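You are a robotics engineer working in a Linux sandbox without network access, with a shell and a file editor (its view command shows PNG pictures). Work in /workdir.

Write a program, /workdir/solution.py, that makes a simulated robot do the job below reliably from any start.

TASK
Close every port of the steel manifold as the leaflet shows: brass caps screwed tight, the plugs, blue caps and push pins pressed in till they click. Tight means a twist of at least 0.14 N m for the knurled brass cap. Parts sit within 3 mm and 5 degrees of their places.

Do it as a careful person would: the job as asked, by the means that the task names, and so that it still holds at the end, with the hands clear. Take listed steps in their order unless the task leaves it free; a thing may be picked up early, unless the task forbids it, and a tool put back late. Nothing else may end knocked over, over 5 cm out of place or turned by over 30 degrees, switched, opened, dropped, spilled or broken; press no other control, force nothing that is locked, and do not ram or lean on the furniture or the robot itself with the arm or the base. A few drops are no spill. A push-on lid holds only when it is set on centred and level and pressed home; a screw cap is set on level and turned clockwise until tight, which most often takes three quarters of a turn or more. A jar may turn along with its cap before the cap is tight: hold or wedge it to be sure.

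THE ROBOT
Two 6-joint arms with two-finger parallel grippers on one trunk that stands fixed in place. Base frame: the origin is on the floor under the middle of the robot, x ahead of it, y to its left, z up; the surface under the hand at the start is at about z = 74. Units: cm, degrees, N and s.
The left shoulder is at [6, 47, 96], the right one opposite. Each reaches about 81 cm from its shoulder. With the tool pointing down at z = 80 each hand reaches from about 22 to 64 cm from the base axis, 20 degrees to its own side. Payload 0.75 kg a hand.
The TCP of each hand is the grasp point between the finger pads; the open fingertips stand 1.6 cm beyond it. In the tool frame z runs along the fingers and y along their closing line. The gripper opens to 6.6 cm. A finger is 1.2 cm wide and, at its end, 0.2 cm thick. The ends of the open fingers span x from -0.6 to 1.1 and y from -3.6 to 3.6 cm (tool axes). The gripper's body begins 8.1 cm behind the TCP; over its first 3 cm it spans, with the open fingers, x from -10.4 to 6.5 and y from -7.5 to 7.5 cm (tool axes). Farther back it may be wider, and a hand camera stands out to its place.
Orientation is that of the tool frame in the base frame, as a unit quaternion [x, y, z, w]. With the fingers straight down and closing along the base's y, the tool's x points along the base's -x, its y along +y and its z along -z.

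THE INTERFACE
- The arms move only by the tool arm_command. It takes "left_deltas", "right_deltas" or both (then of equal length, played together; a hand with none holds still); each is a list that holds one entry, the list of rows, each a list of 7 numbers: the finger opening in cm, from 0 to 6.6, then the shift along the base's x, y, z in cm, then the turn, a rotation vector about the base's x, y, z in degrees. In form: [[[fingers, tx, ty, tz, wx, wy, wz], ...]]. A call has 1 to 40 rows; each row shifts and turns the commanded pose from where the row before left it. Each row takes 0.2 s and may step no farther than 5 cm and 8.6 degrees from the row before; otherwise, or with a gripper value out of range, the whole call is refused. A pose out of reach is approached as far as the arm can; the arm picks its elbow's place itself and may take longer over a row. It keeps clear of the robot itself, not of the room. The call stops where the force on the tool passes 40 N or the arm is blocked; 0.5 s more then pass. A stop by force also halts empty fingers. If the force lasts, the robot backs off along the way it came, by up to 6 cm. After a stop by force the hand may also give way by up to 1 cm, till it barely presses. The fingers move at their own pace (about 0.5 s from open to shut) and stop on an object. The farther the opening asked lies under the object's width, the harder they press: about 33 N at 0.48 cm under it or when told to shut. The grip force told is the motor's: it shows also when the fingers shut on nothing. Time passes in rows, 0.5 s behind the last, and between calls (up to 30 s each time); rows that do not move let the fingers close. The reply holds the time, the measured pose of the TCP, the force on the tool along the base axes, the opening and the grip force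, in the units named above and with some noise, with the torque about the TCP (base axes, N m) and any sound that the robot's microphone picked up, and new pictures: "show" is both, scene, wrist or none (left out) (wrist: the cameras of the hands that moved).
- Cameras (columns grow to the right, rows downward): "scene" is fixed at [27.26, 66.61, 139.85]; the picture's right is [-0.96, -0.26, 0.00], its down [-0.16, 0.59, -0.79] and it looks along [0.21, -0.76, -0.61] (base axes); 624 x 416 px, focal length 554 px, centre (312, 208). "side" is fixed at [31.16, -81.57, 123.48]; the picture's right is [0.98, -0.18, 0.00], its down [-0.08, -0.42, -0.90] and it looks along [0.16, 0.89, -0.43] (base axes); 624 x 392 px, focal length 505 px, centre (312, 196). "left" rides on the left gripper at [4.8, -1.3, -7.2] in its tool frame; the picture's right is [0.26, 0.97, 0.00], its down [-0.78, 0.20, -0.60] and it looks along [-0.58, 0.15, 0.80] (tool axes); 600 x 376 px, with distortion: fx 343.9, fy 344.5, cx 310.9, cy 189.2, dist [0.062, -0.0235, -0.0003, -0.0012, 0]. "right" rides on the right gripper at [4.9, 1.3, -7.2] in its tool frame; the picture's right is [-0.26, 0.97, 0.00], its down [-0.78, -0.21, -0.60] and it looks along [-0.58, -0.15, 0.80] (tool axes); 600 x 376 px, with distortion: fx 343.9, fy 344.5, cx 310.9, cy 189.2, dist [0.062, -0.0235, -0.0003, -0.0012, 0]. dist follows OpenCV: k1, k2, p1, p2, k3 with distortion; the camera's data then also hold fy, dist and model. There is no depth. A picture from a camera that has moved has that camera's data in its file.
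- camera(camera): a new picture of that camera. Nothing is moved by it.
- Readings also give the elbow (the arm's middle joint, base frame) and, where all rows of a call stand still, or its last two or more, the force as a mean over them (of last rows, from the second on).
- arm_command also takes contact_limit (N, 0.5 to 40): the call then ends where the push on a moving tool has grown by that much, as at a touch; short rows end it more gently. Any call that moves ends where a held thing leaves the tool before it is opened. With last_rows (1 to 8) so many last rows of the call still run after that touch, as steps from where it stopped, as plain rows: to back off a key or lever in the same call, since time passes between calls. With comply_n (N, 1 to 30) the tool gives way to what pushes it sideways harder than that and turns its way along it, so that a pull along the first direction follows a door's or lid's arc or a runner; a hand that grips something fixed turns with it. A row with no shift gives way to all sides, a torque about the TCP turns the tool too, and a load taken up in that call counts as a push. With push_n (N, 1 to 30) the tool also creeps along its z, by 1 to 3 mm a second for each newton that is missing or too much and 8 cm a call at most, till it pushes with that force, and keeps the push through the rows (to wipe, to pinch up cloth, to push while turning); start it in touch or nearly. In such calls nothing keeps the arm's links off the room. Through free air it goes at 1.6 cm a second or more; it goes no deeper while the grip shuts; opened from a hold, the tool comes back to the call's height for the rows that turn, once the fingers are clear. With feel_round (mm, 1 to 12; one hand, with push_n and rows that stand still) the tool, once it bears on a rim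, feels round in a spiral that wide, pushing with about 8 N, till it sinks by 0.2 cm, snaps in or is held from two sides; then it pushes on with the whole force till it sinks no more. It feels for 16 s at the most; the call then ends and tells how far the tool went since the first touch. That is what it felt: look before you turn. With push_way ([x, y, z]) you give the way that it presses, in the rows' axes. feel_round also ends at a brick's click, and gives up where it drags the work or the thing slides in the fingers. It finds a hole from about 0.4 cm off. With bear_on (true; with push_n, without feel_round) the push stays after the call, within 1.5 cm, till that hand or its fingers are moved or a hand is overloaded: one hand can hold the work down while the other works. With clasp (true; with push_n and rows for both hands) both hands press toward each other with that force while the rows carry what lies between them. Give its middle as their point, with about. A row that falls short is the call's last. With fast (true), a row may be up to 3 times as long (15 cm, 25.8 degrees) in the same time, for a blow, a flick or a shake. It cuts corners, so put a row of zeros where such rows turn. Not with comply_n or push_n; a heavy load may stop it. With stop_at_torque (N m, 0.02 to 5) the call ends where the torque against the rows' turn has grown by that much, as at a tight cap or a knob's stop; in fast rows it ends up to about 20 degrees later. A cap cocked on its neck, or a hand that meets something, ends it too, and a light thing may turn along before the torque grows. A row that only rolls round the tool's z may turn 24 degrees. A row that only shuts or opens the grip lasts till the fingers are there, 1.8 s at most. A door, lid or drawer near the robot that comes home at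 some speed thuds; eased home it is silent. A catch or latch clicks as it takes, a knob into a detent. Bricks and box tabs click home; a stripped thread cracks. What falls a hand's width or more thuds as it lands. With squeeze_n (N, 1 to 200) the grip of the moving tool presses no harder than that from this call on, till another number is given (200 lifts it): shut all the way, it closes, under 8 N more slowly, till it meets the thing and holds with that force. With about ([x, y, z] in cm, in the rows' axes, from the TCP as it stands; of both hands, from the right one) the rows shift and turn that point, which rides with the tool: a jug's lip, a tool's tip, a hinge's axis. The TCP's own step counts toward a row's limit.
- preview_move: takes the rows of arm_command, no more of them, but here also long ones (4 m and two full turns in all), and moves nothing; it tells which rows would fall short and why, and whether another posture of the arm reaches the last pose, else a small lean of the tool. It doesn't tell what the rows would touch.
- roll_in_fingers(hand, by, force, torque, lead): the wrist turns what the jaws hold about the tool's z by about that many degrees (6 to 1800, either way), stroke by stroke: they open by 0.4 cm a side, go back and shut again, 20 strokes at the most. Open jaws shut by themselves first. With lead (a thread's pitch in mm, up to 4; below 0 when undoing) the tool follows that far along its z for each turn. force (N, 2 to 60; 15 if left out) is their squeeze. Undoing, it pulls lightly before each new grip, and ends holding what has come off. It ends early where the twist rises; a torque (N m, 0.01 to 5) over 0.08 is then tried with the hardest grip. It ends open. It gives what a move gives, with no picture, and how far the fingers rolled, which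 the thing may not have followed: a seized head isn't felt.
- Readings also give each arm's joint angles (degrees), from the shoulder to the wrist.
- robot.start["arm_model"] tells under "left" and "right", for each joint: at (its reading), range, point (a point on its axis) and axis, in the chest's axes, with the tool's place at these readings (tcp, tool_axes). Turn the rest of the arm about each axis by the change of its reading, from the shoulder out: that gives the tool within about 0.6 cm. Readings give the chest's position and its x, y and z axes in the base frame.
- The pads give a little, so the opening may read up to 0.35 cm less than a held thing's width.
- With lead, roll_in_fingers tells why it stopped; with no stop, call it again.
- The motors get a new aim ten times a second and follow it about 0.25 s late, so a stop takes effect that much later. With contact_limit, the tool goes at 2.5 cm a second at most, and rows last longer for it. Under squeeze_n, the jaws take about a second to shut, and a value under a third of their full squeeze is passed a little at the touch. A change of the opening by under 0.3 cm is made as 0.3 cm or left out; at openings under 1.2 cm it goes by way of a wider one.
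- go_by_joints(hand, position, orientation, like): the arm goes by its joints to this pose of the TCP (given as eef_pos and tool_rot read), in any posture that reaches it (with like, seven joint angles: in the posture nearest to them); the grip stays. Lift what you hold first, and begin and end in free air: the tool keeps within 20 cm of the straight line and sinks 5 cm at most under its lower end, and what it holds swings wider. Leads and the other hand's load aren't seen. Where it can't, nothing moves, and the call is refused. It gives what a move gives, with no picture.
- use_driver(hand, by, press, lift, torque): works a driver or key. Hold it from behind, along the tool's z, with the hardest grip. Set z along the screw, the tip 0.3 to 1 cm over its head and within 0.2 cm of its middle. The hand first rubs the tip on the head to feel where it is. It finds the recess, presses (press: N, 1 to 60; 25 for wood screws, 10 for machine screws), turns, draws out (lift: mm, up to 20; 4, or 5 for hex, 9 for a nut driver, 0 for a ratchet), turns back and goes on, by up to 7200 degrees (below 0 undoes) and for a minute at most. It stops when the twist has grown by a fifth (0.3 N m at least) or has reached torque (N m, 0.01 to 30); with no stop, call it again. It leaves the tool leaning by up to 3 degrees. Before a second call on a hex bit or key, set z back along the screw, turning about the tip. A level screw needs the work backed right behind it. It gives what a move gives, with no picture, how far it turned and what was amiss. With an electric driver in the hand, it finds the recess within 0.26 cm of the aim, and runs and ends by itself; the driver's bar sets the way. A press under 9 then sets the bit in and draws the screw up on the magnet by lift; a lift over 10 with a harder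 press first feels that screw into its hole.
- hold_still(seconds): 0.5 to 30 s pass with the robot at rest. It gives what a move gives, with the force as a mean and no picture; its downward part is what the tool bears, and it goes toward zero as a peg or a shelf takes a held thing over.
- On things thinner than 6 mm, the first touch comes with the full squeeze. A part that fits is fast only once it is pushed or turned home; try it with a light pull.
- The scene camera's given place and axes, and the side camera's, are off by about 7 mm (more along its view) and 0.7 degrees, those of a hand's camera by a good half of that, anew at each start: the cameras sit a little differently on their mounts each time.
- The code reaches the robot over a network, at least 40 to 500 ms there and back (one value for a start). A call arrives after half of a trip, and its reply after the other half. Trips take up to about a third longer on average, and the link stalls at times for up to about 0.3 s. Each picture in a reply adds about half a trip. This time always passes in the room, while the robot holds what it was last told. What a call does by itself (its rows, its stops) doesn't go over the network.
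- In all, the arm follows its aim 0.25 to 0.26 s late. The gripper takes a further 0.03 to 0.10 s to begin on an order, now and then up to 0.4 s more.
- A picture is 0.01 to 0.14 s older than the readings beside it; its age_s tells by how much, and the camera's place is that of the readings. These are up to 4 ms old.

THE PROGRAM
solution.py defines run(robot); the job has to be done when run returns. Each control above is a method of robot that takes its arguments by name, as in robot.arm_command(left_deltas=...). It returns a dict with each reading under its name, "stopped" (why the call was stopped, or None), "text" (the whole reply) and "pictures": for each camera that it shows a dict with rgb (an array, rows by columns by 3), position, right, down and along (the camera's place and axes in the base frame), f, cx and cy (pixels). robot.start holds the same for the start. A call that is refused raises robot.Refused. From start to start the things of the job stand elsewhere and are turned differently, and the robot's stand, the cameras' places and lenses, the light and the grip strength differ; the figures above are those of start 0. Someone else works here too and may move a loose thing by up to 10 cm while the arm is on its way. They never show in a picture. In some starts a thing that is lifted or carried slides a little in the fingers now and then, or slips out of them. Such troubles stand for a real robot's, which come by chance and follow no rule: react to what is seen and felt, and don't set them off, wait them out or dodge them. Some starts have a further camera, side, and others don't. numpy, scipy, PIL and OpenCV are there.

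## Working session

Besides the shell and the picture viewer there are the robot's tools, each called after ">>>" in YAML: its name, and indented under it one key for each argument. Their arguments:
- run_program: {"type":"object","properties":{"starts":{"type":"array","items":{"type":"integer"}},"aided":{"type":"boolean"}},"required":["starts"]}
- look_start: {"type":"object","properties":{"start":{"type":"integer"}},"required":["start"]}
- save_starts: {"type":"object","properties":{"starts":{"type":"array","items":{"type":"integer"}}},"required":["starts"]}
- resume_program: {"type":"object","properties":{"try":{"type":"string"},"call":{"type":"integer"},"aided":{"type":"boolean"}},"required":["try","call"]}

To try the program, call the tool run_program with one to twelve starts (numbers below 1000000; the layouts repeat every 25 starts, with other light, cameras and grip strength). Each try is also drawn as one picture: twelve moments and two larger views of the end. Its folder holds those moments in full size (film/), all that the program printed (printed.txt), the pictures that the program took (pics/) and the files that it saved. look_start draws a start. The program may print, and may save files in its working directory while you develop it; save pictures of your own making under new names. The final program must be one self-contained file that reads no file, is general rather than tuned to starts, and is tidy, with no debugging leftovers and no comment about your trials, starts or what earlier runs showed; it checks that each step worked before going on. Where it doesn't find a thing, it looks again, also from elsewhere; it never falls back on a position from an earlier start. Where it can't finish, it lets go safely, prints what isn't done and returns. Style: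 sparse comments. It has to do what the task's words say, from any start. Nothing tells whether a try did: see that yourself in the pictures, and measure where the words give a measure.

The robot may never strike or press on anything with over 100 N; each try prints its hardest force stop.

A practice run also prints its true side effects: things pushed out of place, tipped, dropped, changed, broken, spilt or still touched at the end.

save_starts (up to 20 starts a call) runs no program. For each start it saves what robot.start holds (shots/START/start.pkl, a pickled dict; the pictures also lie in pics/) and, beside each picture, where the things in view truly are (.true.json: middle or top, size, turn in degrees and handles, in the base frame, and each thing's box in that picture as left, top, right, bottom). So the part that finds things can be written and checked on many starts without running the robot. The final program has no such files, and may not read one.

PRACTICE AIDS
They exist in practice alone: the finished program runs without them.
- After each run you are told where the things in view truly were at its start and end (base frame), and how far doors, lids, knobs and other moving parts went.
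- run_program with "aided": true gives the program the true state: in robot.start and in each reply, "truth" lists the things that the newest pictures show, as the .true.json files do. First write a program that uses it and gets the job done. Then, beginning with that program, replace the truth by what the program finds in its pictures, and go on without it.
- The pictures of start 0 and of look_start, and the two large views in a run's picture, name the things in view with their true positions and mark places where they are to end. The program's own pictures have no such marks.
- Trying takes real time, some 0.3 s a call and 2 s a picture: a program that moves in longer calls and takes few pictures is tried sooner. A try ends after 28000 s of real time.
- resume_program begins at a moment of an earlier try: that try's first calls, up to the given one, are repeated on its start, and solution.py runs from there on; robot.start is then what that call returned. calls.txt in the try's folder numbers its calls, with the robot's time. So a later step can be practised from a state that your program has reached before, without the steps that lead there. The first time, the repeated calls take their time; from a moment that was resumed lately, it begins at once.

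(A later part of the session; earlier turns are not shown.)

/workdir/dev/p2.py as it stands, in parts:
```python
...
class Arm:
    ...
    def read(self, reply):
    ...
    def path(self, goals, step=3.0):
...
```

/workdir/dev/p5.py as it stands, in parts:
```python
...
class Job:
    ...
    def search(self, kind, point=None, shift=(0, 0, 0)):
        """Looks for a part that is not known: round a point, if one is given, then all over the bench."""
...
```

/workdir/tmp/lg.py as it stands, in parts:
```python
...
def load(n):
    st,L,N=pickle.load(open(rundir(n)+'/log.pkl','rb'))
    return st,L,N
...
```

```bash
cd /workdir; for r in 47_1016 47_1020; do echo $r; tmp/sd $r 0 999 'entry|lower|press|TROUB|crook' | grep -B5 'force on' | cut -c1-120; done; echo; tmp/sd 47_1018 0 999 'entry|press 5|crook|FLAT|gripped|PLAN|TROUB'; python3 - <<'E'
import sys; sys.path.insert(0,'/workdir/tmp')
from lg import *
np.set_printoptions(precision=2,suppress=True,linewidth=200)
for r in('47_1016','47_1020'):
    L=load(r)[1]
    i=[k for k,l in enumerate(L) if l[3].get('stopped')][0]
    for k in range(i-4,i+1):
        l=L[k];rows=np.array(l[2]['left_deltas'][0]);print(r,k+1,len(rows),rows[:,1:].sum(0),l[3]['left_eef_pos'],l[3]['left_wrist_force'],l[3]['left_joint angles'][1])
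E
```

```text
47_1016
[186] entry [0.03 -0.12 0.43]
[187] lower 0.2 [-0.05 -0.06 0.27] 
[188] lower 0.0 [-0. -0.06 0.04] 
[189] press 2 [-0.07 -0.02 0.02] None
[190] press 5 [-0.07 -0.03 0.02] None
[193] TROUBLE the left arm was stopped: stopped in row 2 (left hand): the force on the tool passed its limit at 40
47_1020
[79] lower 0.2 [0.04 -0.03 0.28] 
[80] lower 0.0 [-0.02 -0. 0.01] 
[81] press 2 [0.05 -0.06 0.] None
[82] press 5 [0.03 -0.02 -0.01] None
[86] crooked [0.03 -0.42 0.] -3.21
[88] TROUBLE the left arm was stopped: stopped in row 3 (left hand): the force on the tool passed its limit at 40

[50] PLAN cover 11.76 left 40.51 0.12 [54.17 21.89 73.94] None
[64] gripped 4.7 off [-0.15 -0.02 -0.11] [0.18 -0.02 0.28]
[78] entry [-0.02 -0.06 0.46]
[82] press 5 [0.05 -0.04 0.04] None
[86] crooked [-0.27 0.33 0.] -0.1
[95] FLAT 124 0.96 [0.05 0.5 0.1 -3.56 0.47 -1.12] TRUE-me [-0.05 0. 0.1] z[78.5, 80.3] yaw -91.0 tilt 3
[97] FLAT 120 0.93 [0.03 0.53 0.13 -3.32 0.67 -0.96] TRUE-me [-0.03 -0.03 0.07] z[78.5, 80.3] yaw -91.0 tilt 3
[97] TROUBLE the cover does not lie flat
[108] PLAN cover 14.47 left 44.44 0.12 [58.5 1.46 78.46] None
[119] gripped 4.65 off [0.14 -0.02 -0.18] [-0.31 -0.17 -0.44]
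[121] TROUBLE the left arm has no room for the cover
[140] PLAN cover 11.59 left 40.51 0.12 [37.1 1.81 73.96] None
[153] gripped 4.7 off [-0. -0.02 -0.08] [0.01 0.03 0.2]
[166] entry [0.04 0.03 0.42]
[170] press 5 [0.01 -0.05 0.03] None
[174] crooked [-0.02 -0.52 0.] 2.85
[182] FLAT 102 0.82 [0.05 -0.49 0.12 2.18 0.77 0.01] TRUE-me [-0.04 -0.01 0.08] z[78.5, 80.3] yaw -89.0 tilt 3
[184] FLAT 106 0.85 [0.05 -0.52 0.13 3.16 0.67 1.17] TRUE-me [-0.05 0.02 0.07] z[78.5, 80.3] yaw -89.0 tilt 3
[184] TROUBLE the cover does not lie flat
[195] PLAN cover 13.48 left 40.51 0.12 [58.5 0.43 78.47] None
[206] gripped 4.65 off [-0.06 -0.02 -0.02] [-0.12 -0.11 -0.05]
[218] entry [0.24 -0.16 1.58]
[222] press 5 [-0.02 0.08 -0.06] None
[231] FLAT 128 0.98 [0.06 0.35 0.11 -3.57 0.5 -0.4] TRUE-me [-0.06 0.05 0.09] z[78.5, 80.3] yaw -90.0 tilt 3
[233] FLAT 121 0.95 [0.04 0.39 0.13 -3.48 0.75 -0.33] TRUE-me [-0.04 0.01 0.07] z[78.5, 80.3] yaw -90.0 tilt 3
[233] TROUBLE the cover does not lie flat
[244] PLAN cover 14.18 left 44.44 0.12 [58.51 1.29 78.45] None
[255] gripped 4.6 off [0.36 -0.02 -0.05] [-0.06 -0.05 -0.24]
[257] TROUBLE the left arm has no room for the cover
[277] PLAN cover 11.66 left 40.51 0.12 [33.05 -6.08 73.95] None
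[285] TROUBLE the cover is not seen where it was
[303] PLAN cover 11.66 left 40.51 0.12 [25.02 -11.23 73.95] None
[317] gripped 4.65 off [0.05 -0.02 0.02] [0.2 -0.25 0.19]
[330] entry [0.06 -0.04 0.34]
[334] press 5 [-0.05 -0.01 0.05] None
[343] FLAT 122 0.96 [0.05 -0.06 -0.07 -0.08 0.71 -0.13] TRUE-me [-0.05 0.06 0.07] z[78.5, 79.9] yaw -90.0 tilt 0
47_1016 189 4 [-0.13  0.24 -0.75  0.82  0.89  0.06] [57.91, 3.53, 80.13] [-1.7, 0.4, 4.1] 66.5
47_1016 190 4 [-0.21  0.25 -0.89  0.85  0.55 -0.15] [57.92, 3.52, 80.14] [-10.3, 6.5, 7.9] 66.6
47_1016 191 3 [ 0.24 -0.42  1.45 -1.22 -0.95  0.22] [57.92, 3.52, 80.14] [-5.0, 2.5, 2.2] 66.6
47_1016 192 4 [ 0.15 -0.07  2.55 -0.58 -0.95  0.11] [57.88, 3.54, 80.22] [13.7, -11.5, -11.9] 66.6
47_1016 193 3 [-1.05 -0.29  0.72 -0.68  0.    2.62] [57.54, 3.15, 80.92] [-16.5, 10.1, 3.0] 64.5
47_1020 84 3 [ 0.08  0.06  1.17 -0.19 -0.28  0.37] [59.02, 4.22, 82.02] [20.3, -11.1, -4.4] 65.8
47_1020 85 3 [ 0.08 -0.31 -0.95  0.16  0.29 -3.76] [59.27, 3.52, 83.9] [-19.0, 10.0, 4.8] 69.0
47_1020 86 3 [-0.11  0.17 -1.77  0.37  1.57  0.26] [58.9, 3.69, 82.37] [-28.1, 15.8, 6.0] 69.3
47_1020 87 3 [ 0.  0.  0.  0. -0.  0.] [58.92, 3.69, 82.4] [-26.5, 14.9, 7.3] 69.3
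47_1020 88 3 [-0.23 -0.34  0.42  0.02 -0.22 -0.25] [59.11, 3.52, 83.96] [-12.4, 6.7, 0.6] 69.0
```

```bash
cd /workdir; python3 - <<'E'
import glob,re
rows=[]
for f in sorted(glob.glob('runs/03[0-9]_start*/said.txt')):
    L=open(f).read().splitlines();kind=None;cur=[]
    for l in L:
        l=re.sub(r'\s+',' ',l).replace('[ ','[').replace(' ]',']')
        if 'PLAN' in l:kind=l.split()[2];hand=l.split()[5]
        if kind not in('yellow','red'):continue
        if ' entry ' in l:cur=[]
        m=re.search(r'press (\d+) \[(\S+) (\S+) (\S+)\]',l)
        if m:cur.append(f'{m[1]}:{float(m[4]):.2f}')
        m=re.search(r'(missed|SEATED) (\S+)',l)
        if m and cur:rows.append((m[2],m[1],f.split('/')[1],hand,cur));cur=[]
import collections
print(collections.Counter((r[0],r[1]) for r in rows))
for r in rows:
    if r[1]=='missed':print(*r[:4],*r[4])
import numpy as np
for n in 'PTALB':print(n,sorted(float(r[4][2].split(':')[1]) for r in rows if r[0]==n and r[1]=='SEATED' and len(r[4])>2))
E
```

```text
Counter({('P', 'SEATED'): 13, ('T', 'SEATED'): 13, ('A', 'SEATED'): 13, ('L', 'SEATED'): 13, ('B', 'SEATED'): 12, ('A', 'missed'): 3, ('L', 'missed'): 1, ('B', 'missed'): 1, ('T', 'missed'): 1})
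A missed 034_start225 right 2:0.90 5:0.89 8:0.85
A missed 034_start233 right 2:1.12 5:1.10 8:1.08
A missed 034_start243 right 2:0.88 5:0.82 8:0.75
L missed 036_start239 left 2:1.09 5:1.08 8:1.09
B missed 036_start239 right 2:0.99 5:0.89 8:0.74
T missed 036_start310 right 2:0.98 5:0.98 8:0.91
P [-0.09, 0.26, 0.29, 0.29, 0.31, 0.32, 0.32, 0.34, 0.36, 0.39, 0.39, 0.4, 0.41]
T [-0.09, -0.06, 0.15, 0.27, 0.3, 0.31, 0.33, 0.33, 0.37, 0.39, 0.42, 0.47, 0.5]
A [0.28, 0.31, 0.33, 0.36, 0.37, 0.37, 0.39, 0.41, 0.43, 0.47, 0.48, 0.51, 0.62]
L [-0.1, -0.01, 0.3, 0.36, 0.36, 0.38, 0.39, 0.4, 0.41, 0.42, 0.42, 0.43, 0.43]
B [-0.04, -0.01, 0.35, 0.37, 0.37, 0.38, 0.4, 0.41, 0.43, 0.43, 0.43, 0.46]
```

```bash
cd /workdir; dev/final; cp solution.py tmp/final2.py; diff tmp/final1.py solution.py
```

```text
undefined set()
1869 lines; long: []
521a522,526
> def fit_cover(view, cover):
>     """The cover as the picture shows it, where it may lie a little crooked."""
>     return fit_part(view, cover, (0.5, 0.5, 0.1), (3, 3, 3), (12, 6, 3, 2))
> 
> 
891c896
<     mask, top = masks[kind], top & masks[PIN]
---
>     mask, top = masks[kind], top & masks[kind]
894a900,902
>     if kind is COVER and top.any():
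>         shadow = top & (bright > np.percentile(bright[top], 70) + 0.06)
>         mask = mask & ~shadow
958a967,970
>     if kind is COVER and best[1] < 10:
>         seen = [fit_cover(view, part)[0] for view, _ in looks]
>         best = np.median([heading(one.R[:, 0]) for one in seen]), 0, 0
>         part = Part(kind, (*np.median([one.middle[:2] for one in seen], 0), part.t[2]), turned(*best))
1161c1173
<     def over_manifold(self, point):
---
>     def over_manifold(self, point, margin=1.0):
1163c1175
<         return bool(np.all(np.abs((point - t) @ M)[:2] < (HALF_DEPTH + 1, HALF_LENGTH + 1)))
---
>         return bool(np.all(np.abs((point - t) @ M)[:2] < (HALF_DEPTH + margin, HALF_LENGTH + margin)))
1168,1169c1180,1181
<     def floors(self):
<         """The levels that a part can come to rest on."""
---
>     def floors(self, point):
>         """The levels that a part near a point can come to rest on, the lowest first."""
1171c1183,1184
<         return [table, table + COVER.height, table + HOLDER.height, top, top + PLATE[2], top + COVER.height]
---
>         low = [] if self.over_manifold(point, -1.5) else [table, table + COVER.height, table + HOLDER.height]
>         return low + [top, top + PLATE[2], top + COVER.height]
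1248,1250c1261,1263
<     def ways_in(self, port):
<         """The (cost, arm, grasp) with which a part can be set into a port."""
<         kind, seat, obstacles = port.kind, self.seat(port), self.obstacles(None, port)
---
>     def ways_in(self, port, gone):
>         """The (cost, arm, grasp) with which a part can be set into a port, once the part gone is out of the way."""
>         kind, seat, obstacles = port.kind, self.seat(port), self.obstacles(gone, port)
1301c1314
<         astray = [part for part in parts if (part.tilt > 100 if kind is PIN else self.fallen(part))]
---
>         astray = [part for part in parts if {PIN: part.tilt > 100, COVER: part.tilt > 5}.get(kind, self.fallen(part))]
1306c1319,1320
<         endings, parts = self.ways_in(port)[:12], [part for part in parts if part not in astray]
---
>         parts = [part for part in parts if part not in astray]
>         endings = self.ways_in(port, parts[0] if len(parts) == 1 else None)[:12]
1497c1511
<         part, score = pose_of(kind, looks, bench.floors())
---
>         part, score = pose_of(kind, looks, bench.floors(crossing(looks)))
1575c1589
<                 raise Trouble(f"the {kind.name} is no longer where it was")
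---
>                 raise Trouble(f"the {kind.name} is not seen where it was")
1596c1610
<         """Opens the fingers and lifts them off."""
---
>         """Slackens the grip, lest the pads flick the part away, then opens the fingers and lifts them off."""
1597a1612,1613
>         for squeeze in (10, 3):
>             arm.grip(0.0, squeeze_n=squeeze)
1600c1616
<         arm.move((p + 2.2 * UP, R), step=0.5)
---
>         arm.move((p + 2.2 * UP, R), step=0.5, squeeze_n=200)
1706a1723,1737
>     def lies_flat(self, arm):
>         """Looks from the front whether the cover lies squarely on the valve face."""
>         bench = self.bench
>         for offset in (0, 30):
>             seat = bench.seat(VALVE_FACE)
>             view = self.look_at([arm], seat.middle, 0, offset, 20)
>             if view:
>                 self.calibration.observe(arm, view.behind(bench.fittings() + seat.bodies()), (6, 4, 3, 2))
>                 arm.locate(view)
>                 seat = bench.seat(VALVE_FACE)
>                 seen, fit = fit_cover(view.behind(bench.fittings()), seat)
>                 if fit.share > 0.7 and norm(seen.t - seat.t) < 0.28 and seen.tilt < 2.2:
>                     return True
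>         return False
> 
1722,1724c1753,1755
<         if not self.seated(arm, port):
<             if kind is COVER:
<                 raise Trouble("the cover does not lie flat")
---
>         if kind is COVER and not self.lies_flat(arm):
>             raise Trouble("the cover does not lie flat")
>         if kind is not COVER and not self.seated(arm, port):
```

>>> run_program:
  starts: [1024,1025,1026,1027,1028,1029,1030,1031,1032,1033,1034,1035]

```text
start 1024: the program ran to its end; ended at 1629 s after 903 calls; force stops 0; side effects: none; picture: runs/048_start1024/film.png
truly, at the start (base frame, cm): valve face cover middle [52.1, 26.4, 74.7], turned -66.0 degrees; large port plug middle [64.5, -16.3, 75.3], turned -86.0 degrees; large port plug middle [66.4, -21.6, 75.3], turned -56.0 degrees; small port plug middle [52.1, -19.0, 75.3], turned -78.0 degrees; small port plug middle [47.3, -17.3, 75.3], turned -95.0 degrees; small port plug middle [49.7, -23.3, 75.3], turned -79.0 degrees; thread cap middle [41.3, -11.6, 74.8], turned -73.0 degrees; thread cap middle [35.0, -11.0, 74.8], turned -62.0 degrees; knurled brass cap middle [44.7, 12.9, 74.9], turned -105.0 degrees; knurled brass cap middle [40.6, 19.0, 74.9], turned -66.0 degrees; push pin middle [66.3, 25.1, 76.2], turned -99.0 degrees; push pin middle [65.6, 20.7, 76.2], turned -99.0 degrees; steel manifold middle [55.7, 1.0, 77.3], turned -90.0 degrees
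truly, at the end (base frame, cm): valve face cover middle [58.7, 1.0, 79.2], turned -90.0 degrees; large port plug middle [58.7, -8.8, 78.7], turned -73.0 degrees; large port plug middle [58.7, 10.8, 78.7], turned -13.0 degrees; small port plug middle [52.5, 1.0, 78.7], turned -59.0 degrees; small port plug middle [52.5, -2.6, 78.7], turned -79.0 degrees; small port plug middle [52.5, 4.6, 78.7], turned -141.0 degrees; thread cap middle [58.7, -5.0, 80.2], turned 5.0 degrees; thread cap middle [58.7, 7.0, 80.2], turned -46.0 degrees; knurled brass cap middle [52.5, -8.6, 80.2], turned -92.0 degrees; knurled brass cap middle [52.5, 10.6, 80.2], turned -27.0 degrees; push pin middle [58.7, 3.2, 79.5], turned -124.0 degrees; push pin middle [58.7, -1.2, 79.6], turned -125.0 degrees
Trying again, as the left arm was stopped: stopped in row 7 (left hand): the held thing left the tool; the commanded pose is now the measured one.
The brass cap on M1 holds against 0.20 N m.
The brass cap on M2 holds against 0.26 N m.
Trying again, as the left arm was stopped: stopped in row 7 (left hand): the held thing left the tool; the commanded pose is now the measured one.
Every port is closed.

start 1025: the program ran to its end; ended at 1630 s after 846 calls; force stops 0; side effects: none; picture: runs/048_start1025/film.png
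truly, at the start (base frame, cm): valve face cover middle [59.0, 23.6, 74.7], turned -94.0 degrees; large port plug middle [68.7, -9.1, 75.3], turned -77.0 degrees; large port plug middle [68.7, -19.7, 75.3], turned -106.0 degrees; small port plug middle [54.7, -17.3, 75.3], turned -106.0 degrees; small port plug middle [60.0, -24.0, 75.3], turned -63.0 degrees; small port plug middle [58.0, -33.4, 75.3], turned -85.0 degrees; thread cap middle [41.6, -13.2, 74.8], turned -110.0 degrees; thread cap middle [49.0, -28.6, 74.8], turned -75.0 degrees; knurled brass cap middle [35.6, 11.0, 74.9], turned -79.0 degrees; knurled brass cap middle [48.2, 23.0, 74.9], turned -63.0 degrees; push pin middle [67.0, 28.2, 76.2], turned -80.0 degrees; push pin middle [67.8, 23.9, 76.2], turned -80.0 degrees; steel manifold middle [55.7, 1.0, 77.3], turned -90.0 degrees
truly, at the end (base frame, cm): valve face cover middle [58.7, 1.0, 79.2], turned -89.0 degrees; large port plug middle [58.7, -8.8, 78.7], turned -4.0 degrees; large port plug middle [58.7, 10.8, 78.7], turned -28.0 degrees; small port plug middle [52.5, 1.0, 78.7], turned -91.0 degrees; small port plug middle [52.5, 4.6, 78.7], turned 1.0 degrees; small port plug middle [52.5, -2.6, 78.7], turned -52.0 degrees; thread cap middle [58.7, 7.0, 80.2], turned -92.0 degrees; thread cap middle [58.7, -5.0, 80.2], turned 35.0 degrees; knurled brass cap middle [52.5, -8.6, 80.2], turned -58.0 degrees; knurled brass cap middle [52.5, 10.6, 80.2], turned -26.0 degrees; push pin middle [58.7, 3.2, 79.6], turned -104.0 degrees; push pin middle [58.7, -1.2, 79.5], turned -125.0 degrees
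The brass cap on M1 holds against 0.23 N m.
The brass cap on M2 holds against 0.27 N m.
Every port is closed.

start 1026: the program ran to its end; ended at 1593 s after 902 calls; force stops 1, the hardest at 40 N; side effects: none; picture: runs/048_start1026/film.png
truly, at the start (base frame, cm): valve face cover middle [50.7, 22.7, 74.7], turned -104.0 degrees; large port plug middle [72.1, -17.2, 75.3], turned -63.0 degrees; large port plug middle [64.3, -26.7, 75.3], turned -114.0 degrees; small port plug middle [50.6, -22.2, 75.3], turned -104.0 degrees; small port plug middle [56.8, -25.6, 75.3], turned -113.0 degrees; small port plug middle [56.0, -31.2, 75.3], turned -92.0 degrees; thread cap middle [41.9, -12.1, 74.8], turned -61.0 degrees; thread cap middle [48.1, -27.5, 74.8], turned -64.0 degrees; knurled brass cap middle [46.1, 14.4, 74.9], turned -109.0 degrees; knurled brass cap middle [44.1, 21.2, 74.9], turned -107.0 degrees; push pin middle [67.0, 12.2, 76.2], turned -92.0 degrees; push pin middle [66.8, 7.8, 76.2], turned -92.0 degrees; steel manifold middle [55.7, 1.0, 77.3], turned -90.0 degrees; push pin holder middle [66.9, 10.0, 75.3], turned -92.0 degrees
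truly, at the end (base frame, cm): valve face cover middle [58.7, 1.0, 79.2], turned -90.0 degrees; large port plug middle [58.7, -8.8, 78.7], turned -23.0 degrees; large port plug middle [58.7, 10.8, 78.7], turned -63.0 degrees; small port plug middle [52.5, 4.6, 78.7], turned -14.0 degrees; small port plug middle [52.5, 1.0, 78.7], turned -65.0 degrees; small port plug middle [52.5, -2.6, 78.7], turned -78.0 degrees; thread cap middle [58.7, 7.0, 80.2], turned -45.0 degrees; thread cap middle [58.7, -5.0, 80.2], turned -145.0 degrees; knurled brass cap middle [52.5, -8.6, 80.2], turned -100.0 degrees; knurled brass cap middle [52.5, 10.6, 80.2], turned -67.0 degrees; push pin middle [58.7, -1.2, 79.5], turned -106.0 degrees; push pin middle [58.7, 3.2, 79.6], turned -78.0 degrees
The brass cap on M1 holds against 0.25 N m.
The brass cap on M2 holds against 0.25 N m.
Every port is closed.

start 1027: the program ran to its end; ended at 1610 s after 880 calls; force stops 0; side effects: none; picture: runs/048_start1027/film.png
truly, at the start (base frame, cm): valve face cover middle [54.1, 18.6, 74.7], turned -97.0 degrees; large port plug middle [68.3, -19.3, 75.3], turned -78.0 degrees; large port plug middle [62.4, -28.2, 75.3], turned -110.0 degrees; small port plug middle [56.0, -15.3, 75.3], turned -120.0 degrees; small port plug middle [67.6, -13.0, 75.3], turned -90.0 degrees; small port plug middle [46.9, -30.1, 75.3], turned -109.0 degrees; thread cap middle [49.0, -14.3, 74.8], turned -109.0 degrees; thread cap middle [61.0, -20.4, 74.8], turned -78.0 degrees; knurled brass cap middle [38.3, 16.3, 74.9], turned -83.0 degrees; knurled brass cap middle [49.0, 27.7, 74.9], turned -121.0 degrees; push pin middle [64.2, 27.7, 76.2], turned -89.0 degrees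; push pin middle [64.3, 23.3, 76.2], turned -89.0 degrees; steel manifold middle [55.7, 1.0, 77.3], turned -90.0 degrees; push pin holder middle [64.2, 25.5, 75.3], turned -89.0 degrees
truly, at the end (base frame, cm): valve face cover middle [58.7, 1.0, 79.2], turned -91.0 degrees; large port plug middle [58.7, -8.8, 78.7], turned -46.0 degrees; large port plug middle [58.7, 10.8, 78.7], turned -63.0 degrees; small port plug middle [52.5, 1.0, 78.7], turned -105.0 degrees; small port plug middle [52.5, -2.6, 78.7], turned -103.0 degrees; small port plug middle [52.5, 4.6, 78.7], turned 15.0 degrees; thread cap middle [58.7, 7.0, 80.2], turned -89.0 degrees; thread cap middle [58.7, -5.0, 80.2], turned -55.0 degrees; knurled brass cap middle [52.5, -8.6, 80.2], turned -71.0 degrees; knurled brass cap middle [52.5, 10.6, 80.2], turned 172.0 degrees; push pin middle [58.7, 3.2, 79.6], turned -115.0 degrees; push pin middle [58.7, -1.2, 79.6], turned -141.0 degrees; push pin holder middle [64.2, 25.4, 75.3], turned -90.0 degrees
The brass cap on M1 holds against 0.28 N m.
The brass cap on M2 holds against 0.26 N m.
Every port is closed.

start 1028: the program ran to its end; ended at 1647 s after 859 calls; force stops 0; side effects: none; picture: runs/048_start1028/film.png
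truly, at the start (base frame, cm): valve face cover middle [51.8, 22.6, 74.7], turned -89.0 degrees; large port plug middle [65.9, -19.2, 75.3], turned -84.0 degrees; large port plug middle [63.8, -26.7, 75.3], turned -103.0 degrees; small port plug middle [43.4, -11.9, 75.3], turned -103.0 degrees; small port plug middle [58.2, -22.1, 75.3], turned -64.0 degrees; small port plug middle [58.4, -16.5, 75.3], turned -106.0 degrees; thread cap middle [42.6, -6.2, 74.8], turned -80.0 degrees; thread cap middle [46.4, -19.3, 74.8], turned -99.0 degrees; knurled brass cap middle [37.9, 11.7, 74.9], turned -65.0 degrees; knurled brass cap middle [44.4, 20.0, 74.9], turned -79.0 degrees; push pin middle [66.2, 28.8, 76.2], turned -108.0 degrees; push pin middle [64.8, 24.6, 76.2], turned -108.0 degrees; steel manifold middle [55.7, 1.0, 77.3], turned -90.0 degrees; push pin holder middle [65.5, 26.7, 75.3], turned -108.0 degrees
truly, at the end (base frame, cm): valve face cover middle [58.7, 1.0, 79.2], turned -90.0 degrees; large port plug middle [58.7, -8.8, 78.7], turned -60.0 degrees; large port plug middle [58.7, 10.8, 78.7], turned -55.0 degrees; small port plug middle [52.5, -2.7, 78.7], turned -103.0 degrees; small port plug middle [52.5, 1.0, 78.7], turned -43.0 degrees; small port plug middle [52.5, 4.6, 78.7], turned -89.0 degrees; thread cap middle [58.7, 7.0, 80.2], turned -71.0 degrees; thread cap middle [58.7, -5.0, 80.2], turned 1.0 degrees; knurled brass cap middle [52.5, 10.6, 80.2], turned -10.0 degrees; knurled brass cap middle [52.5, -8.6, 80.2], turned -68.0 degrees; push pin middle [58.7, 3.2, 79.6], turned -139.0 degrees; push pin middle [58.7, -1.2, 79.6], turned -165.0 degrees; push pin holder middle [65.5, 26.5, 75.3], turned -108.0 degrees
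The brass cap on M1 holds against 0.23 N m.
The brass cap on M2 holds against 0.26 N m.
Trying again, as the blue cap is not seen where it was.
Every port is closed.

start 1029: the program ran to its end; ended at 1801 s after 927 calls; force stops 0; side effects: none; picture: runs/048_start1029/film.png
truly, at the start (base frame, cm): valve face cover middle [56.1, 19.8, 74.7], turned -101.0 degrees; large port plug middle [66.8, -17.9, 75.3], turned -107.0 degrees; large port plug middle [65.8, -26.9, 75.3], turned -118.0 degrees; small port plug middle [44.8, -9.9, 75.3], turned -91.0 degrees; small port plug middle [46.0, -22.4, 75.3], turned -77.0 degrees; small port plug middle [52.2, -18.1, 75.3], turned -107.0 degrees; thread cap middle [39.7, -18.5, 74.8], turned -104.0 degrees; thread cap middle [38.3, -23.4, 74.8], turned -99.0 degrees; knurled brass cap middle [37.9, 12.0, 74.9], turned -91.0 degrees; knurled brass cap middle [50.1, 27.6, 74.9], turned -72.0 degrees; push pin middle [65.1, 23.7, 76.2], turned -114.0 degrees; push pin middle [63.3, 19.7, 76.2], turned -114.0 degrees; steel manifold middle [55.7, 1.0, 77.3], turned -90.0 degrees
truly, at the end (base frame, cm): valve face cover middle [58.6, 1.0, 79.2], turned -90.0 degrees; large port plug middle [58.7, -8.8, 78.7], turned -78.0 degrees; large port plug middle [58.7, 10.8, 78.7], turned -68.0 degrees; small port plug middle [52.5, -2.6, 78.7], turned -86.0 degrees; small port plug middle [52.5, 4.6, 78.7], turned 30.0 degrees; small port plug middle [52.5, 1.0, 78.7], turned -107.0 degrees; thread cap middle [58.7, 7.0, 80.2], turned -79.0 degrees; thread cap middle [58.7, -5.0, 80.2], turned 17.0 degrees; knurled brass cap middle [52.5, 10.6, 80.2], turned -35.0 degrees; knurled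 brass cap middle [52.5, -8.6, 80.2], turned -82.0 degrees; push pin middle [58.7, -1.2, 79.6], turned -100.0 degrees; push pin middle [58.7, 3.2, 79.6], turned -129.0 degrees
The brass cap on M1 holds against 0.16 N m.
The brass cap on M2 holds against 0.21 N m.
Trying again, as the cover is not seen where it was.
Every port is closed.

start 1030: the program ran to its end; ended at 1607 s after 841 calls; force stops 0; side effects: none; picture: runs/048_start1030/film.png
truly, at the start (base frame, cm): valve face cover middle [55.8, 24.7, 74.7], turned -88.0 degrees; large port plug middle [63.2, -14.4, 75.3], turned -77.0 degrees; large port plug middle [62.8, -29.3, 75.3], turned -94.0 degrees; small port plug middle [53.6, -17.1, 75.3], turned -68.0 degrees; small port plug middle [42.7, -24.9, 75.3], turned -128.0 degrees; small port plug middle [55.1, -31.4, 75.3], turned -100.0 degrees; thread cap middle [45.2, -9.2, 74.8], turned -71.0 degrees; thread cap middle [49.7, -29.6, 74.8], turned -90.0 degrees; knurled brass cap middle [44.3, 21.1, 74.9], turned -114.0 degrees; knurled brass cap middle [48.6, 26.6, 74.9], turned -54.0 degrees; push pin middle [71.5, 26.4, 76.2], turned -89.0 degrees; push pin middle [71.6, 22.0, 76.2], turned -89.0 degrees; steel manifold middle [55.7, 1.0, 77.3], turned -90.0 degrees
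truly, at the end (base frame, cm): valve face cover middle [58.7, 1.0, 79.2], turned -90.0 degrees; large port plug middle [58.7, -8.8, 78.7], turned -73.0 degrees; large port plug middle [58.7, 10.8, 78.7], turned -41.0 degrees; small port plug middle [52.5, 1.0, 78.7], turned -54.0 degrees; small port plug middle [52.5, 4.6, 78.7], turned -8.0 degrees; small port plug middle [52.5, -2.6, 78.7], turned -76.0 degrees; thread cap middle [58.7, 7.0, 80.2], turned -58.0 degrees; thread cap middle [58.7, -5.0, 80.2], turned 16.0 degrees; knurled brass cap middle [52.5, -8.6, 80.2], turned -112.0 degrees; knurled brass cap middle [52.5, 10.6, 80.2], turned -22.0 degrees; push pin middle [58.7, -1.2, 79.6], turned -116.0 degrees; push pin middle [58.7, 3.2, 79.6], turned -117.0 degrees
The brass cap on M1 holds against 0.20 N m.
The brass cap on M2 holds against 0.26 N m.
Every port is closed.

start 1031: the program ran to its end; ended at 1412 s after 836 calls; force stops 0; side effects: none; picture: runs/048_start1031/film.png
truly, at the start (base frame, cm): valve face cover middle [55.3, 21.2, 74.7], turned -72.0 degrees; large port plug middle [65.5, -16.4, 75.3], turned -98.0 degrees; large port plug middle [67.8, -25.0, 75.3], turned -96.0 degrees; small port plug middle [49.6, -16.8, 75.3], turned -96.0 degrees; small port plug middle [57.3, -19.3, 75.3], turned -113.0 degrees; small port plug middle [68.1, -29.9, 75.3], turned -58.0 degrees; thread cap middle [37.0, -7.9, 74.8], turned -92.0 degrees; thread cap middle [36.2, -15.5, 74.8], turned -94.0 degrees; knurled brass cap middle [38.3, 15.4, 74.9], turned -55.0 degrees; knurled brass cap middle [39.8, 26.2, 74.9], turned -55.0 degrees; push pin middle [64.2, 21.3, 76.2], turned -94.0 degrees; push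 pin middle [64.0, 16.9, 76.2], turned -94.0 degrees; steel manifold middle [55.7, 1.0, 77.3], turned -90.0 degrees; push pin holder middle [64.1, 19.1, 75.3], turned -94.0 degrees
truly, at the end (base frame, cm): valve face cover middle [58.7, 1.0, 79.2], turned -90.0 degrees; large port plug middle [58.7, -8.8, 78.7], turned -83.0 degrees; large port plug middle [58.7, 10.8, 78.7], turned -58.0 degrees; small port plug middle [52.5, -2.6, 78.7], turned -80.0 degrees; small port plug middle [52.5, 1.0, 78.7], turned -97.0 degrees; small port plug middle [52.5, 4.6, 78.7], turned -26.0 degrees; thread cap middle [58.7, 7.0, 80.2], turned -78.0 degrees; thread cap middle [58.7, -5.0, 80.2], turned 4.0 degrees; knurled brass cap middle [52.5, 10.6, 80.2], turned -3.0 degrees; knurled brass cap middle [52.5, -8.6, 80.2], turned -52.0 degrees; push pin middle [58.7, -1.2, 79.5], turned -126.0 degrees; push pin middle [58.7, 3.2, 79.6], turned -110.0 degrees
The brass cap on M1 holds against 0.26 N m.
The brass cap on M2 holds against 0.21 N m.
Every port is closed.

start 1032: the program ran to its end; ended at 1508 s after 887 calls; force stops 0; side effects: none; picture: runs/048_start1032/film.png
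truly, at the start (base frame, cm): valve face cover middle [58.7, 26.8, 74.7], turned -88.0 degrees; large port plug middle [65.2, -15.0, 75.3], turned -113.0 degrees; large port plug middle [62.7, -21.3, 75.3], turned -104.0 degrees; small port plug middle [43.0, -7.4, 75.3], turned -84.0 degrees; small port plug middle [54.6, -23.3, 75.3], turned -93.0 degrees; small port plug middle [48.6, -21.2, 75.3], turned -118.0 degrees; thread cap middle [44.7, -16.5, 74.8], turned -109.0 degrees; thread cap middle [46.1, -27.5, 74.8], turned -99.0 degrees; knurled brass cap middle [46.1, 20.2, 74.9], turned -87.0 degrees; knurled brass cap middle [50.6, 30.2, 74.9], turned -107.0 degrees; push pin middle [68.1, 25.5, 76.2], turned -93.0 degrees; push pin middle [67.9, 21.1, 76.2], turned -93.0 degrees; steel manifold middle [55.7, 1.0, 77.3], turned -90.0 degrees
truly, at the end (base frame, cm): valve face cover middle [58.7, 1.0, 79.2], turned -90.0 degrees; large port plug middle [58.7, -8.8, 78.7], turned -102.0 degrees; large port plug middle [58.7, 10.8, 78.7], turned -59.0 degrees; small port plug middle [52.5, 4.6, 78.7], turned -78.0 degrees; small port plug middle [52.5, 1.0, 78.7], turned -77.0 degrees; small port plug middle [52.5, -2.6, 78.7], turned -104.0 degrees; thread cap middle [58.7, 7.0, 80.2], turned -87.0 degrees; thread cap middle [58.7, -5.0, 80.2], turned -176.0 degrees; knurled brass cap middle [52.5, 10.6, 80.2], turned -144.0 degrees; knurled brass cap middle [52.5, -8.6, 80.2], turned -116.0 degrees; push pin middle [58.7, -1.2, 79.6], turned -120.0 degrees; push pin middle [58.7, 3.2, 79.6], turned -121.0 degrees
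The brass cap on M1 holds against 0.16 N m.
The brass cap on M2 holds against 0.18 N m.
Every port is closed.

start 1033: the program ran to its end; ended at 2537 s after 1055 calls; force stops 2, the hardest at 40 N; side effects: none; picture: runs/048_start1033/film.png
truly, at the start (base frame, cm): valve face cover middle [50.3, 26.2, 74.7], turned -122.0 degrees; large port plug middle [65.7, -12.2, 75.3], turned -80.0 degrees; large port plug middle [64.7, -29.9, 75.3], turned -110.0 degrees; small port plug middle [54.9, -15.5, 75.3], turned -127.0 degrees; small port plug middle [46.6, -19.8, 75.3], turned -55.0 degrees; small port plug middle [57.2, -27.1, 75.3], turned -91.0 degrees; thread cap middle [45.9, -12.0, 74.8], turned -125.0 degrees; thread cap middle [38.4, -19.9, 74.8], turned -55.0 degrees; knurled brass cap middle [36.9, 7.0, 74.9], turned -68.0 degrees; knurled brass cap middle [60.7, 30.8, 74.9], turned -124.0 degrees; push pin middle [70.9, 24.7, 76.2], turned -108.0 degrees; push pin middle [69.6, 20.5, 76.2], turned -108.0 degrees; steel manifold middle [55.7, 1.0, 77.3], turned -90.0 degrees
truly, at the end (base frame, cm): valve face cover middle [58.7, 1.0, 79.2], turned -90.0 degrees; large port plug middle [65.7, -12.2, 75.3], turned -80.0 degrees; large port plug middle [64.7, -29.9, 75.3], turned -110.0 degrees; small port plug middle [54.9, -15.5, 75.3], turned -127.0 degrees; small port plug middle [46.6, -19.8, 75.3], turned -55.0 degrees; small port plug middle [57.2, -27.1, 75.3], turned -91.0 degrees; thread cap middle [45.9, -12.0, 74.8], turned -125.0 degrees; thread cap middle [38.4, -19.9, 74.8], turned -55.0 degrees; knurled brass cap middle [52.5, 10.6, 80.2], turned -7.0 degrees; knurled brass cap middle [52.5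, -8.6, 80.2], turned -158.0 degrees; push pin middle [58.7, -1.2, 79.7], turned -130.0 degrees; push pin middle [59.5, -1.9, 81.3], turned -123.0 degrees
The brass cap on M1 holds against 0.21 N m.
Trying again, as the brass cap is not seen where it was.
The brass cap on M2 holds against 0.20 N m.
Trying again, as the left arm was stopped: stopped in row 4 (left hand): the force on the tool passed its limit at 40 N (the readings are from after the stop); the commanded pose is now the measured one.
Trying again, as the left arm was stopped: stopped in row 3 (left hand): the held thing left the tool; the commanded pose is now the measured one.
Trying again, as the left arm was stopped: stopped in row 4 (left hand): the held thing left the tool; the commanded pose is now the measured one.
Stopped: no push pin could be brought to its place
Not done: the push pin at right pin hole is not in place; the push pin at left pin hole is not in place; the blue cap at X is not in place; the blue cap at Y is not in place; the red plug at P is not in place; the red plug at T is not in place; the yellow plug at A is not in place; the yellow plug at L is not in place; the yellow plug at B is not in place

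start 1034: the program ran to its end; ended at 1486 s after 853 calls; force stops 0; side effects: none; picture: runs/048_start1034/film.png
truly, at the start (base frame, cm): valve face cover middle [54.9, 20.8, 74.7], turned -124.0 degrees; large port plug middle [61.6, -20.2, 75.3], turned -90.0 degrees; large port plug middle [73.9, -21.7, 75.3], turned -89.0 degrees; small port plug middle [45.8, -11.3, 75.3], turned -104.0 degrees; small port plug middle [49.1, -23.2, 75.3], turned -80.0 degrees; small port plug middle [44.3, -25.8, 75.3], turned -80.0 degrees; thread cap middle [40.8, -12.1, 74.8], turned -81.0 degrees; thread cap middle [62.0, -24.8, 74.8], turned -87.0 degrees; knurled brass cap middle [38.7, 10.9, 74.9], turned -97.0 degrees; knurled brass cap middle [47.7, 18.3, 74.9], turned -57.0 degrees; push pin middle [65.1, 25.5, 76.2], turned -91.0 degrees; push pin middle [65.0, 21.1, 76.2], turned -91.0 degrees; steel manifold middle [55.7, 1.0, 77.3], turned -90.0 degrees; push pin holder middle [65.0, 23.3, 75.3], turned -91.0 degrees
truly, at the end (base frame, cm): valve face cover middle [58.7, 1.0, 79.2], turned -90.0 degrees; large port plug middle [58.7, 10.8, 78.7], turned -51.0 degrees; large port plug middle [58.7, -8.8, 78.7], turned -37.0 degrees; small port plug middle [52.5, 1.0, 78.7], turned -104.0 degrees; small port plug middle [52.5, -2.6, 78.7], turned -61.0 degrees; small port plug middle [52.5, 4.6, 78.7], turned 38.0 degrees; thread cap middle [58.7, 7.0, 80.2], turned -68.0 degrees; thread cap middle [58.7, -5.0, 80.2], turned -90.0 degrees; knurled brass cap middle [52.5, 10.6, 80.2], turned -42.0 degrees; knurled brass cap middle [52.5, -8.6, 80.2], turned -55.0 degrees; push pin middle [58.7, 3.2, 79.6], turned -117.0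 degrees; push pin middle [58.7, -1.2, 79.6], turned -122.0 degrees
The brass cap on M1 holds against 0.25 N m.
The brass cap on M2 holds against 0.20 N m.
Every port is closed.

start 1035: the program ran to its end; ended at 1837 s after 1016 calls; force stops 0; side effects: none; picture: runs/048_start1035/film.png
truly, at the start (base frame, cm): valve face cover middle [52.9, 11.8, 74.7], turned -54.0 degrees; large port plug middle [68.8, -27.3, 75.3], turned -66.0 degrees; large port plug middle [61.7, -27.8, 75.3], turned -75.0 degrees; small port plug middle [69.2, -16.5, 75.3], turned -123.0 degrees; small port plug middle [64.0, -37.8, 75.3], turned -91.0 degrees; small port plug middle [55.2, -42.3, 75.3], turned -58.0 degrees; thread cap middle [37.7, -24.6, 74.8], turned -61.0 degrees; thread cap middle [47.2, -31.2, 74.8], turned -60.0 degrees; knurled brass cap middle [38.5, -1.5, 74.9], turned -114.0 degrees; knurled brass cap middle [55.3, 21.1, 74.9], turned -112.0 degrees; push pin middle [65.1, 19.2, 76.2], turned -72.0 degrees; push pin middle [66.5, 15.0, 76.2], turned -72.0 degrees; steel manifold middle [55.7, -9.0, 77.3], turned -90.0 degrees
truly, at the end (base frame, cm): valve face cover middle [58.7, -9.0, 79.2], turned -90.0 degrees; large port plug middle [58.7, -18.8, 78.7], turned -34.0 degrees; large port plug middle [58.7, 0.8, 78.7], turned -49.0 degrees; small port plug middle [52.5, -12.6, 78.7], turned -149.0 degrees; small port plug middle [52.5, -9.0, 78.7], turned -56.0 degrees; small port plug middle [52.5, -5.4, 78.7], turned -19.0 degrees; thread cap middle [58.7, -3.0, 80.2], turned 79.0 degrees; thread cap middle [58.7, -15.0, 80.2], turned -30.0 degrees; knurled brass cap middle [52.5, 0.6, 80.2], turned -58.0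 degrees; knurled brass cap middle [52.5, -18.6, 80.2], turned -119.0 degrees; push pin middle [58.7, -11.2, 79.6], turned -103.0 degrees; push pin middle [58.7, -6.8, 79.6], turned -154.0 degrees
The brass cap on M1 holds against 0.42 N m.
The brass cap on M2 holds against 0.37 N m.
Trying again, as the right arm was stopped: stopped in row 7 (right hand): the held thing left the tool; the commanded pose is now the measured one.
Trying again, as the cover is not seen where it was.
Every port is closed.
```

```bash
cd /workdir && cmp solution.py tmp/final2.py && echo same; ls runs | tail -15; ls runs/048_start1033; cat runs/048_start1033/printed.txt; wc -l runs/048_start1033/calls.txt; ls runs/048_start1033/pics | wc -l
```

```text
same
047_start1016
047_start1018
047_start1020
048_start1024
048_start1025
048_start1026
048_start1027
048_start1028
048_start1029
048_start1030
048_start1031
048_start1032
048_start1033
048_start1034
048_start1035
calls.txt
film
film.png
pics
printed.txt
solution.py
The brass cap on M1 holds against 0.21 N m.
Trying again, as the brass cap is not seen where it was.
The brass cap on M2 holds against 0.20 N m.
Trying again, as the left arm was stopped: stopped in row 4 (left hand): the force on the tool passed its limit at 40 N (the readings are from after the stop); the commanded pose is now the measured one.
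Trying again, as the left arm was stopped: stopped in row 3 (left hand): the held thing left the tool; the commanded pose is now the measured one.
Trying again, as the left arm was stopped: stopped in row 4 (left hand): the held thing left the tool; the commanded pose is now the measured one.
Stopped: no push pin could be brought to its place
Not done: the push pin at right pin hole is not in place; the push pin at left pin hole is not in place; the blue cap at X is not in place; the blue cap at Y is not in place; the red plug at P is not in place; the red plug at T is not in place; the yellow plug at A is not in place; the yellow plug at L is not in place; the yellow plug at B is not in place
1055 runs/048_start1033/calls.txt
658
```

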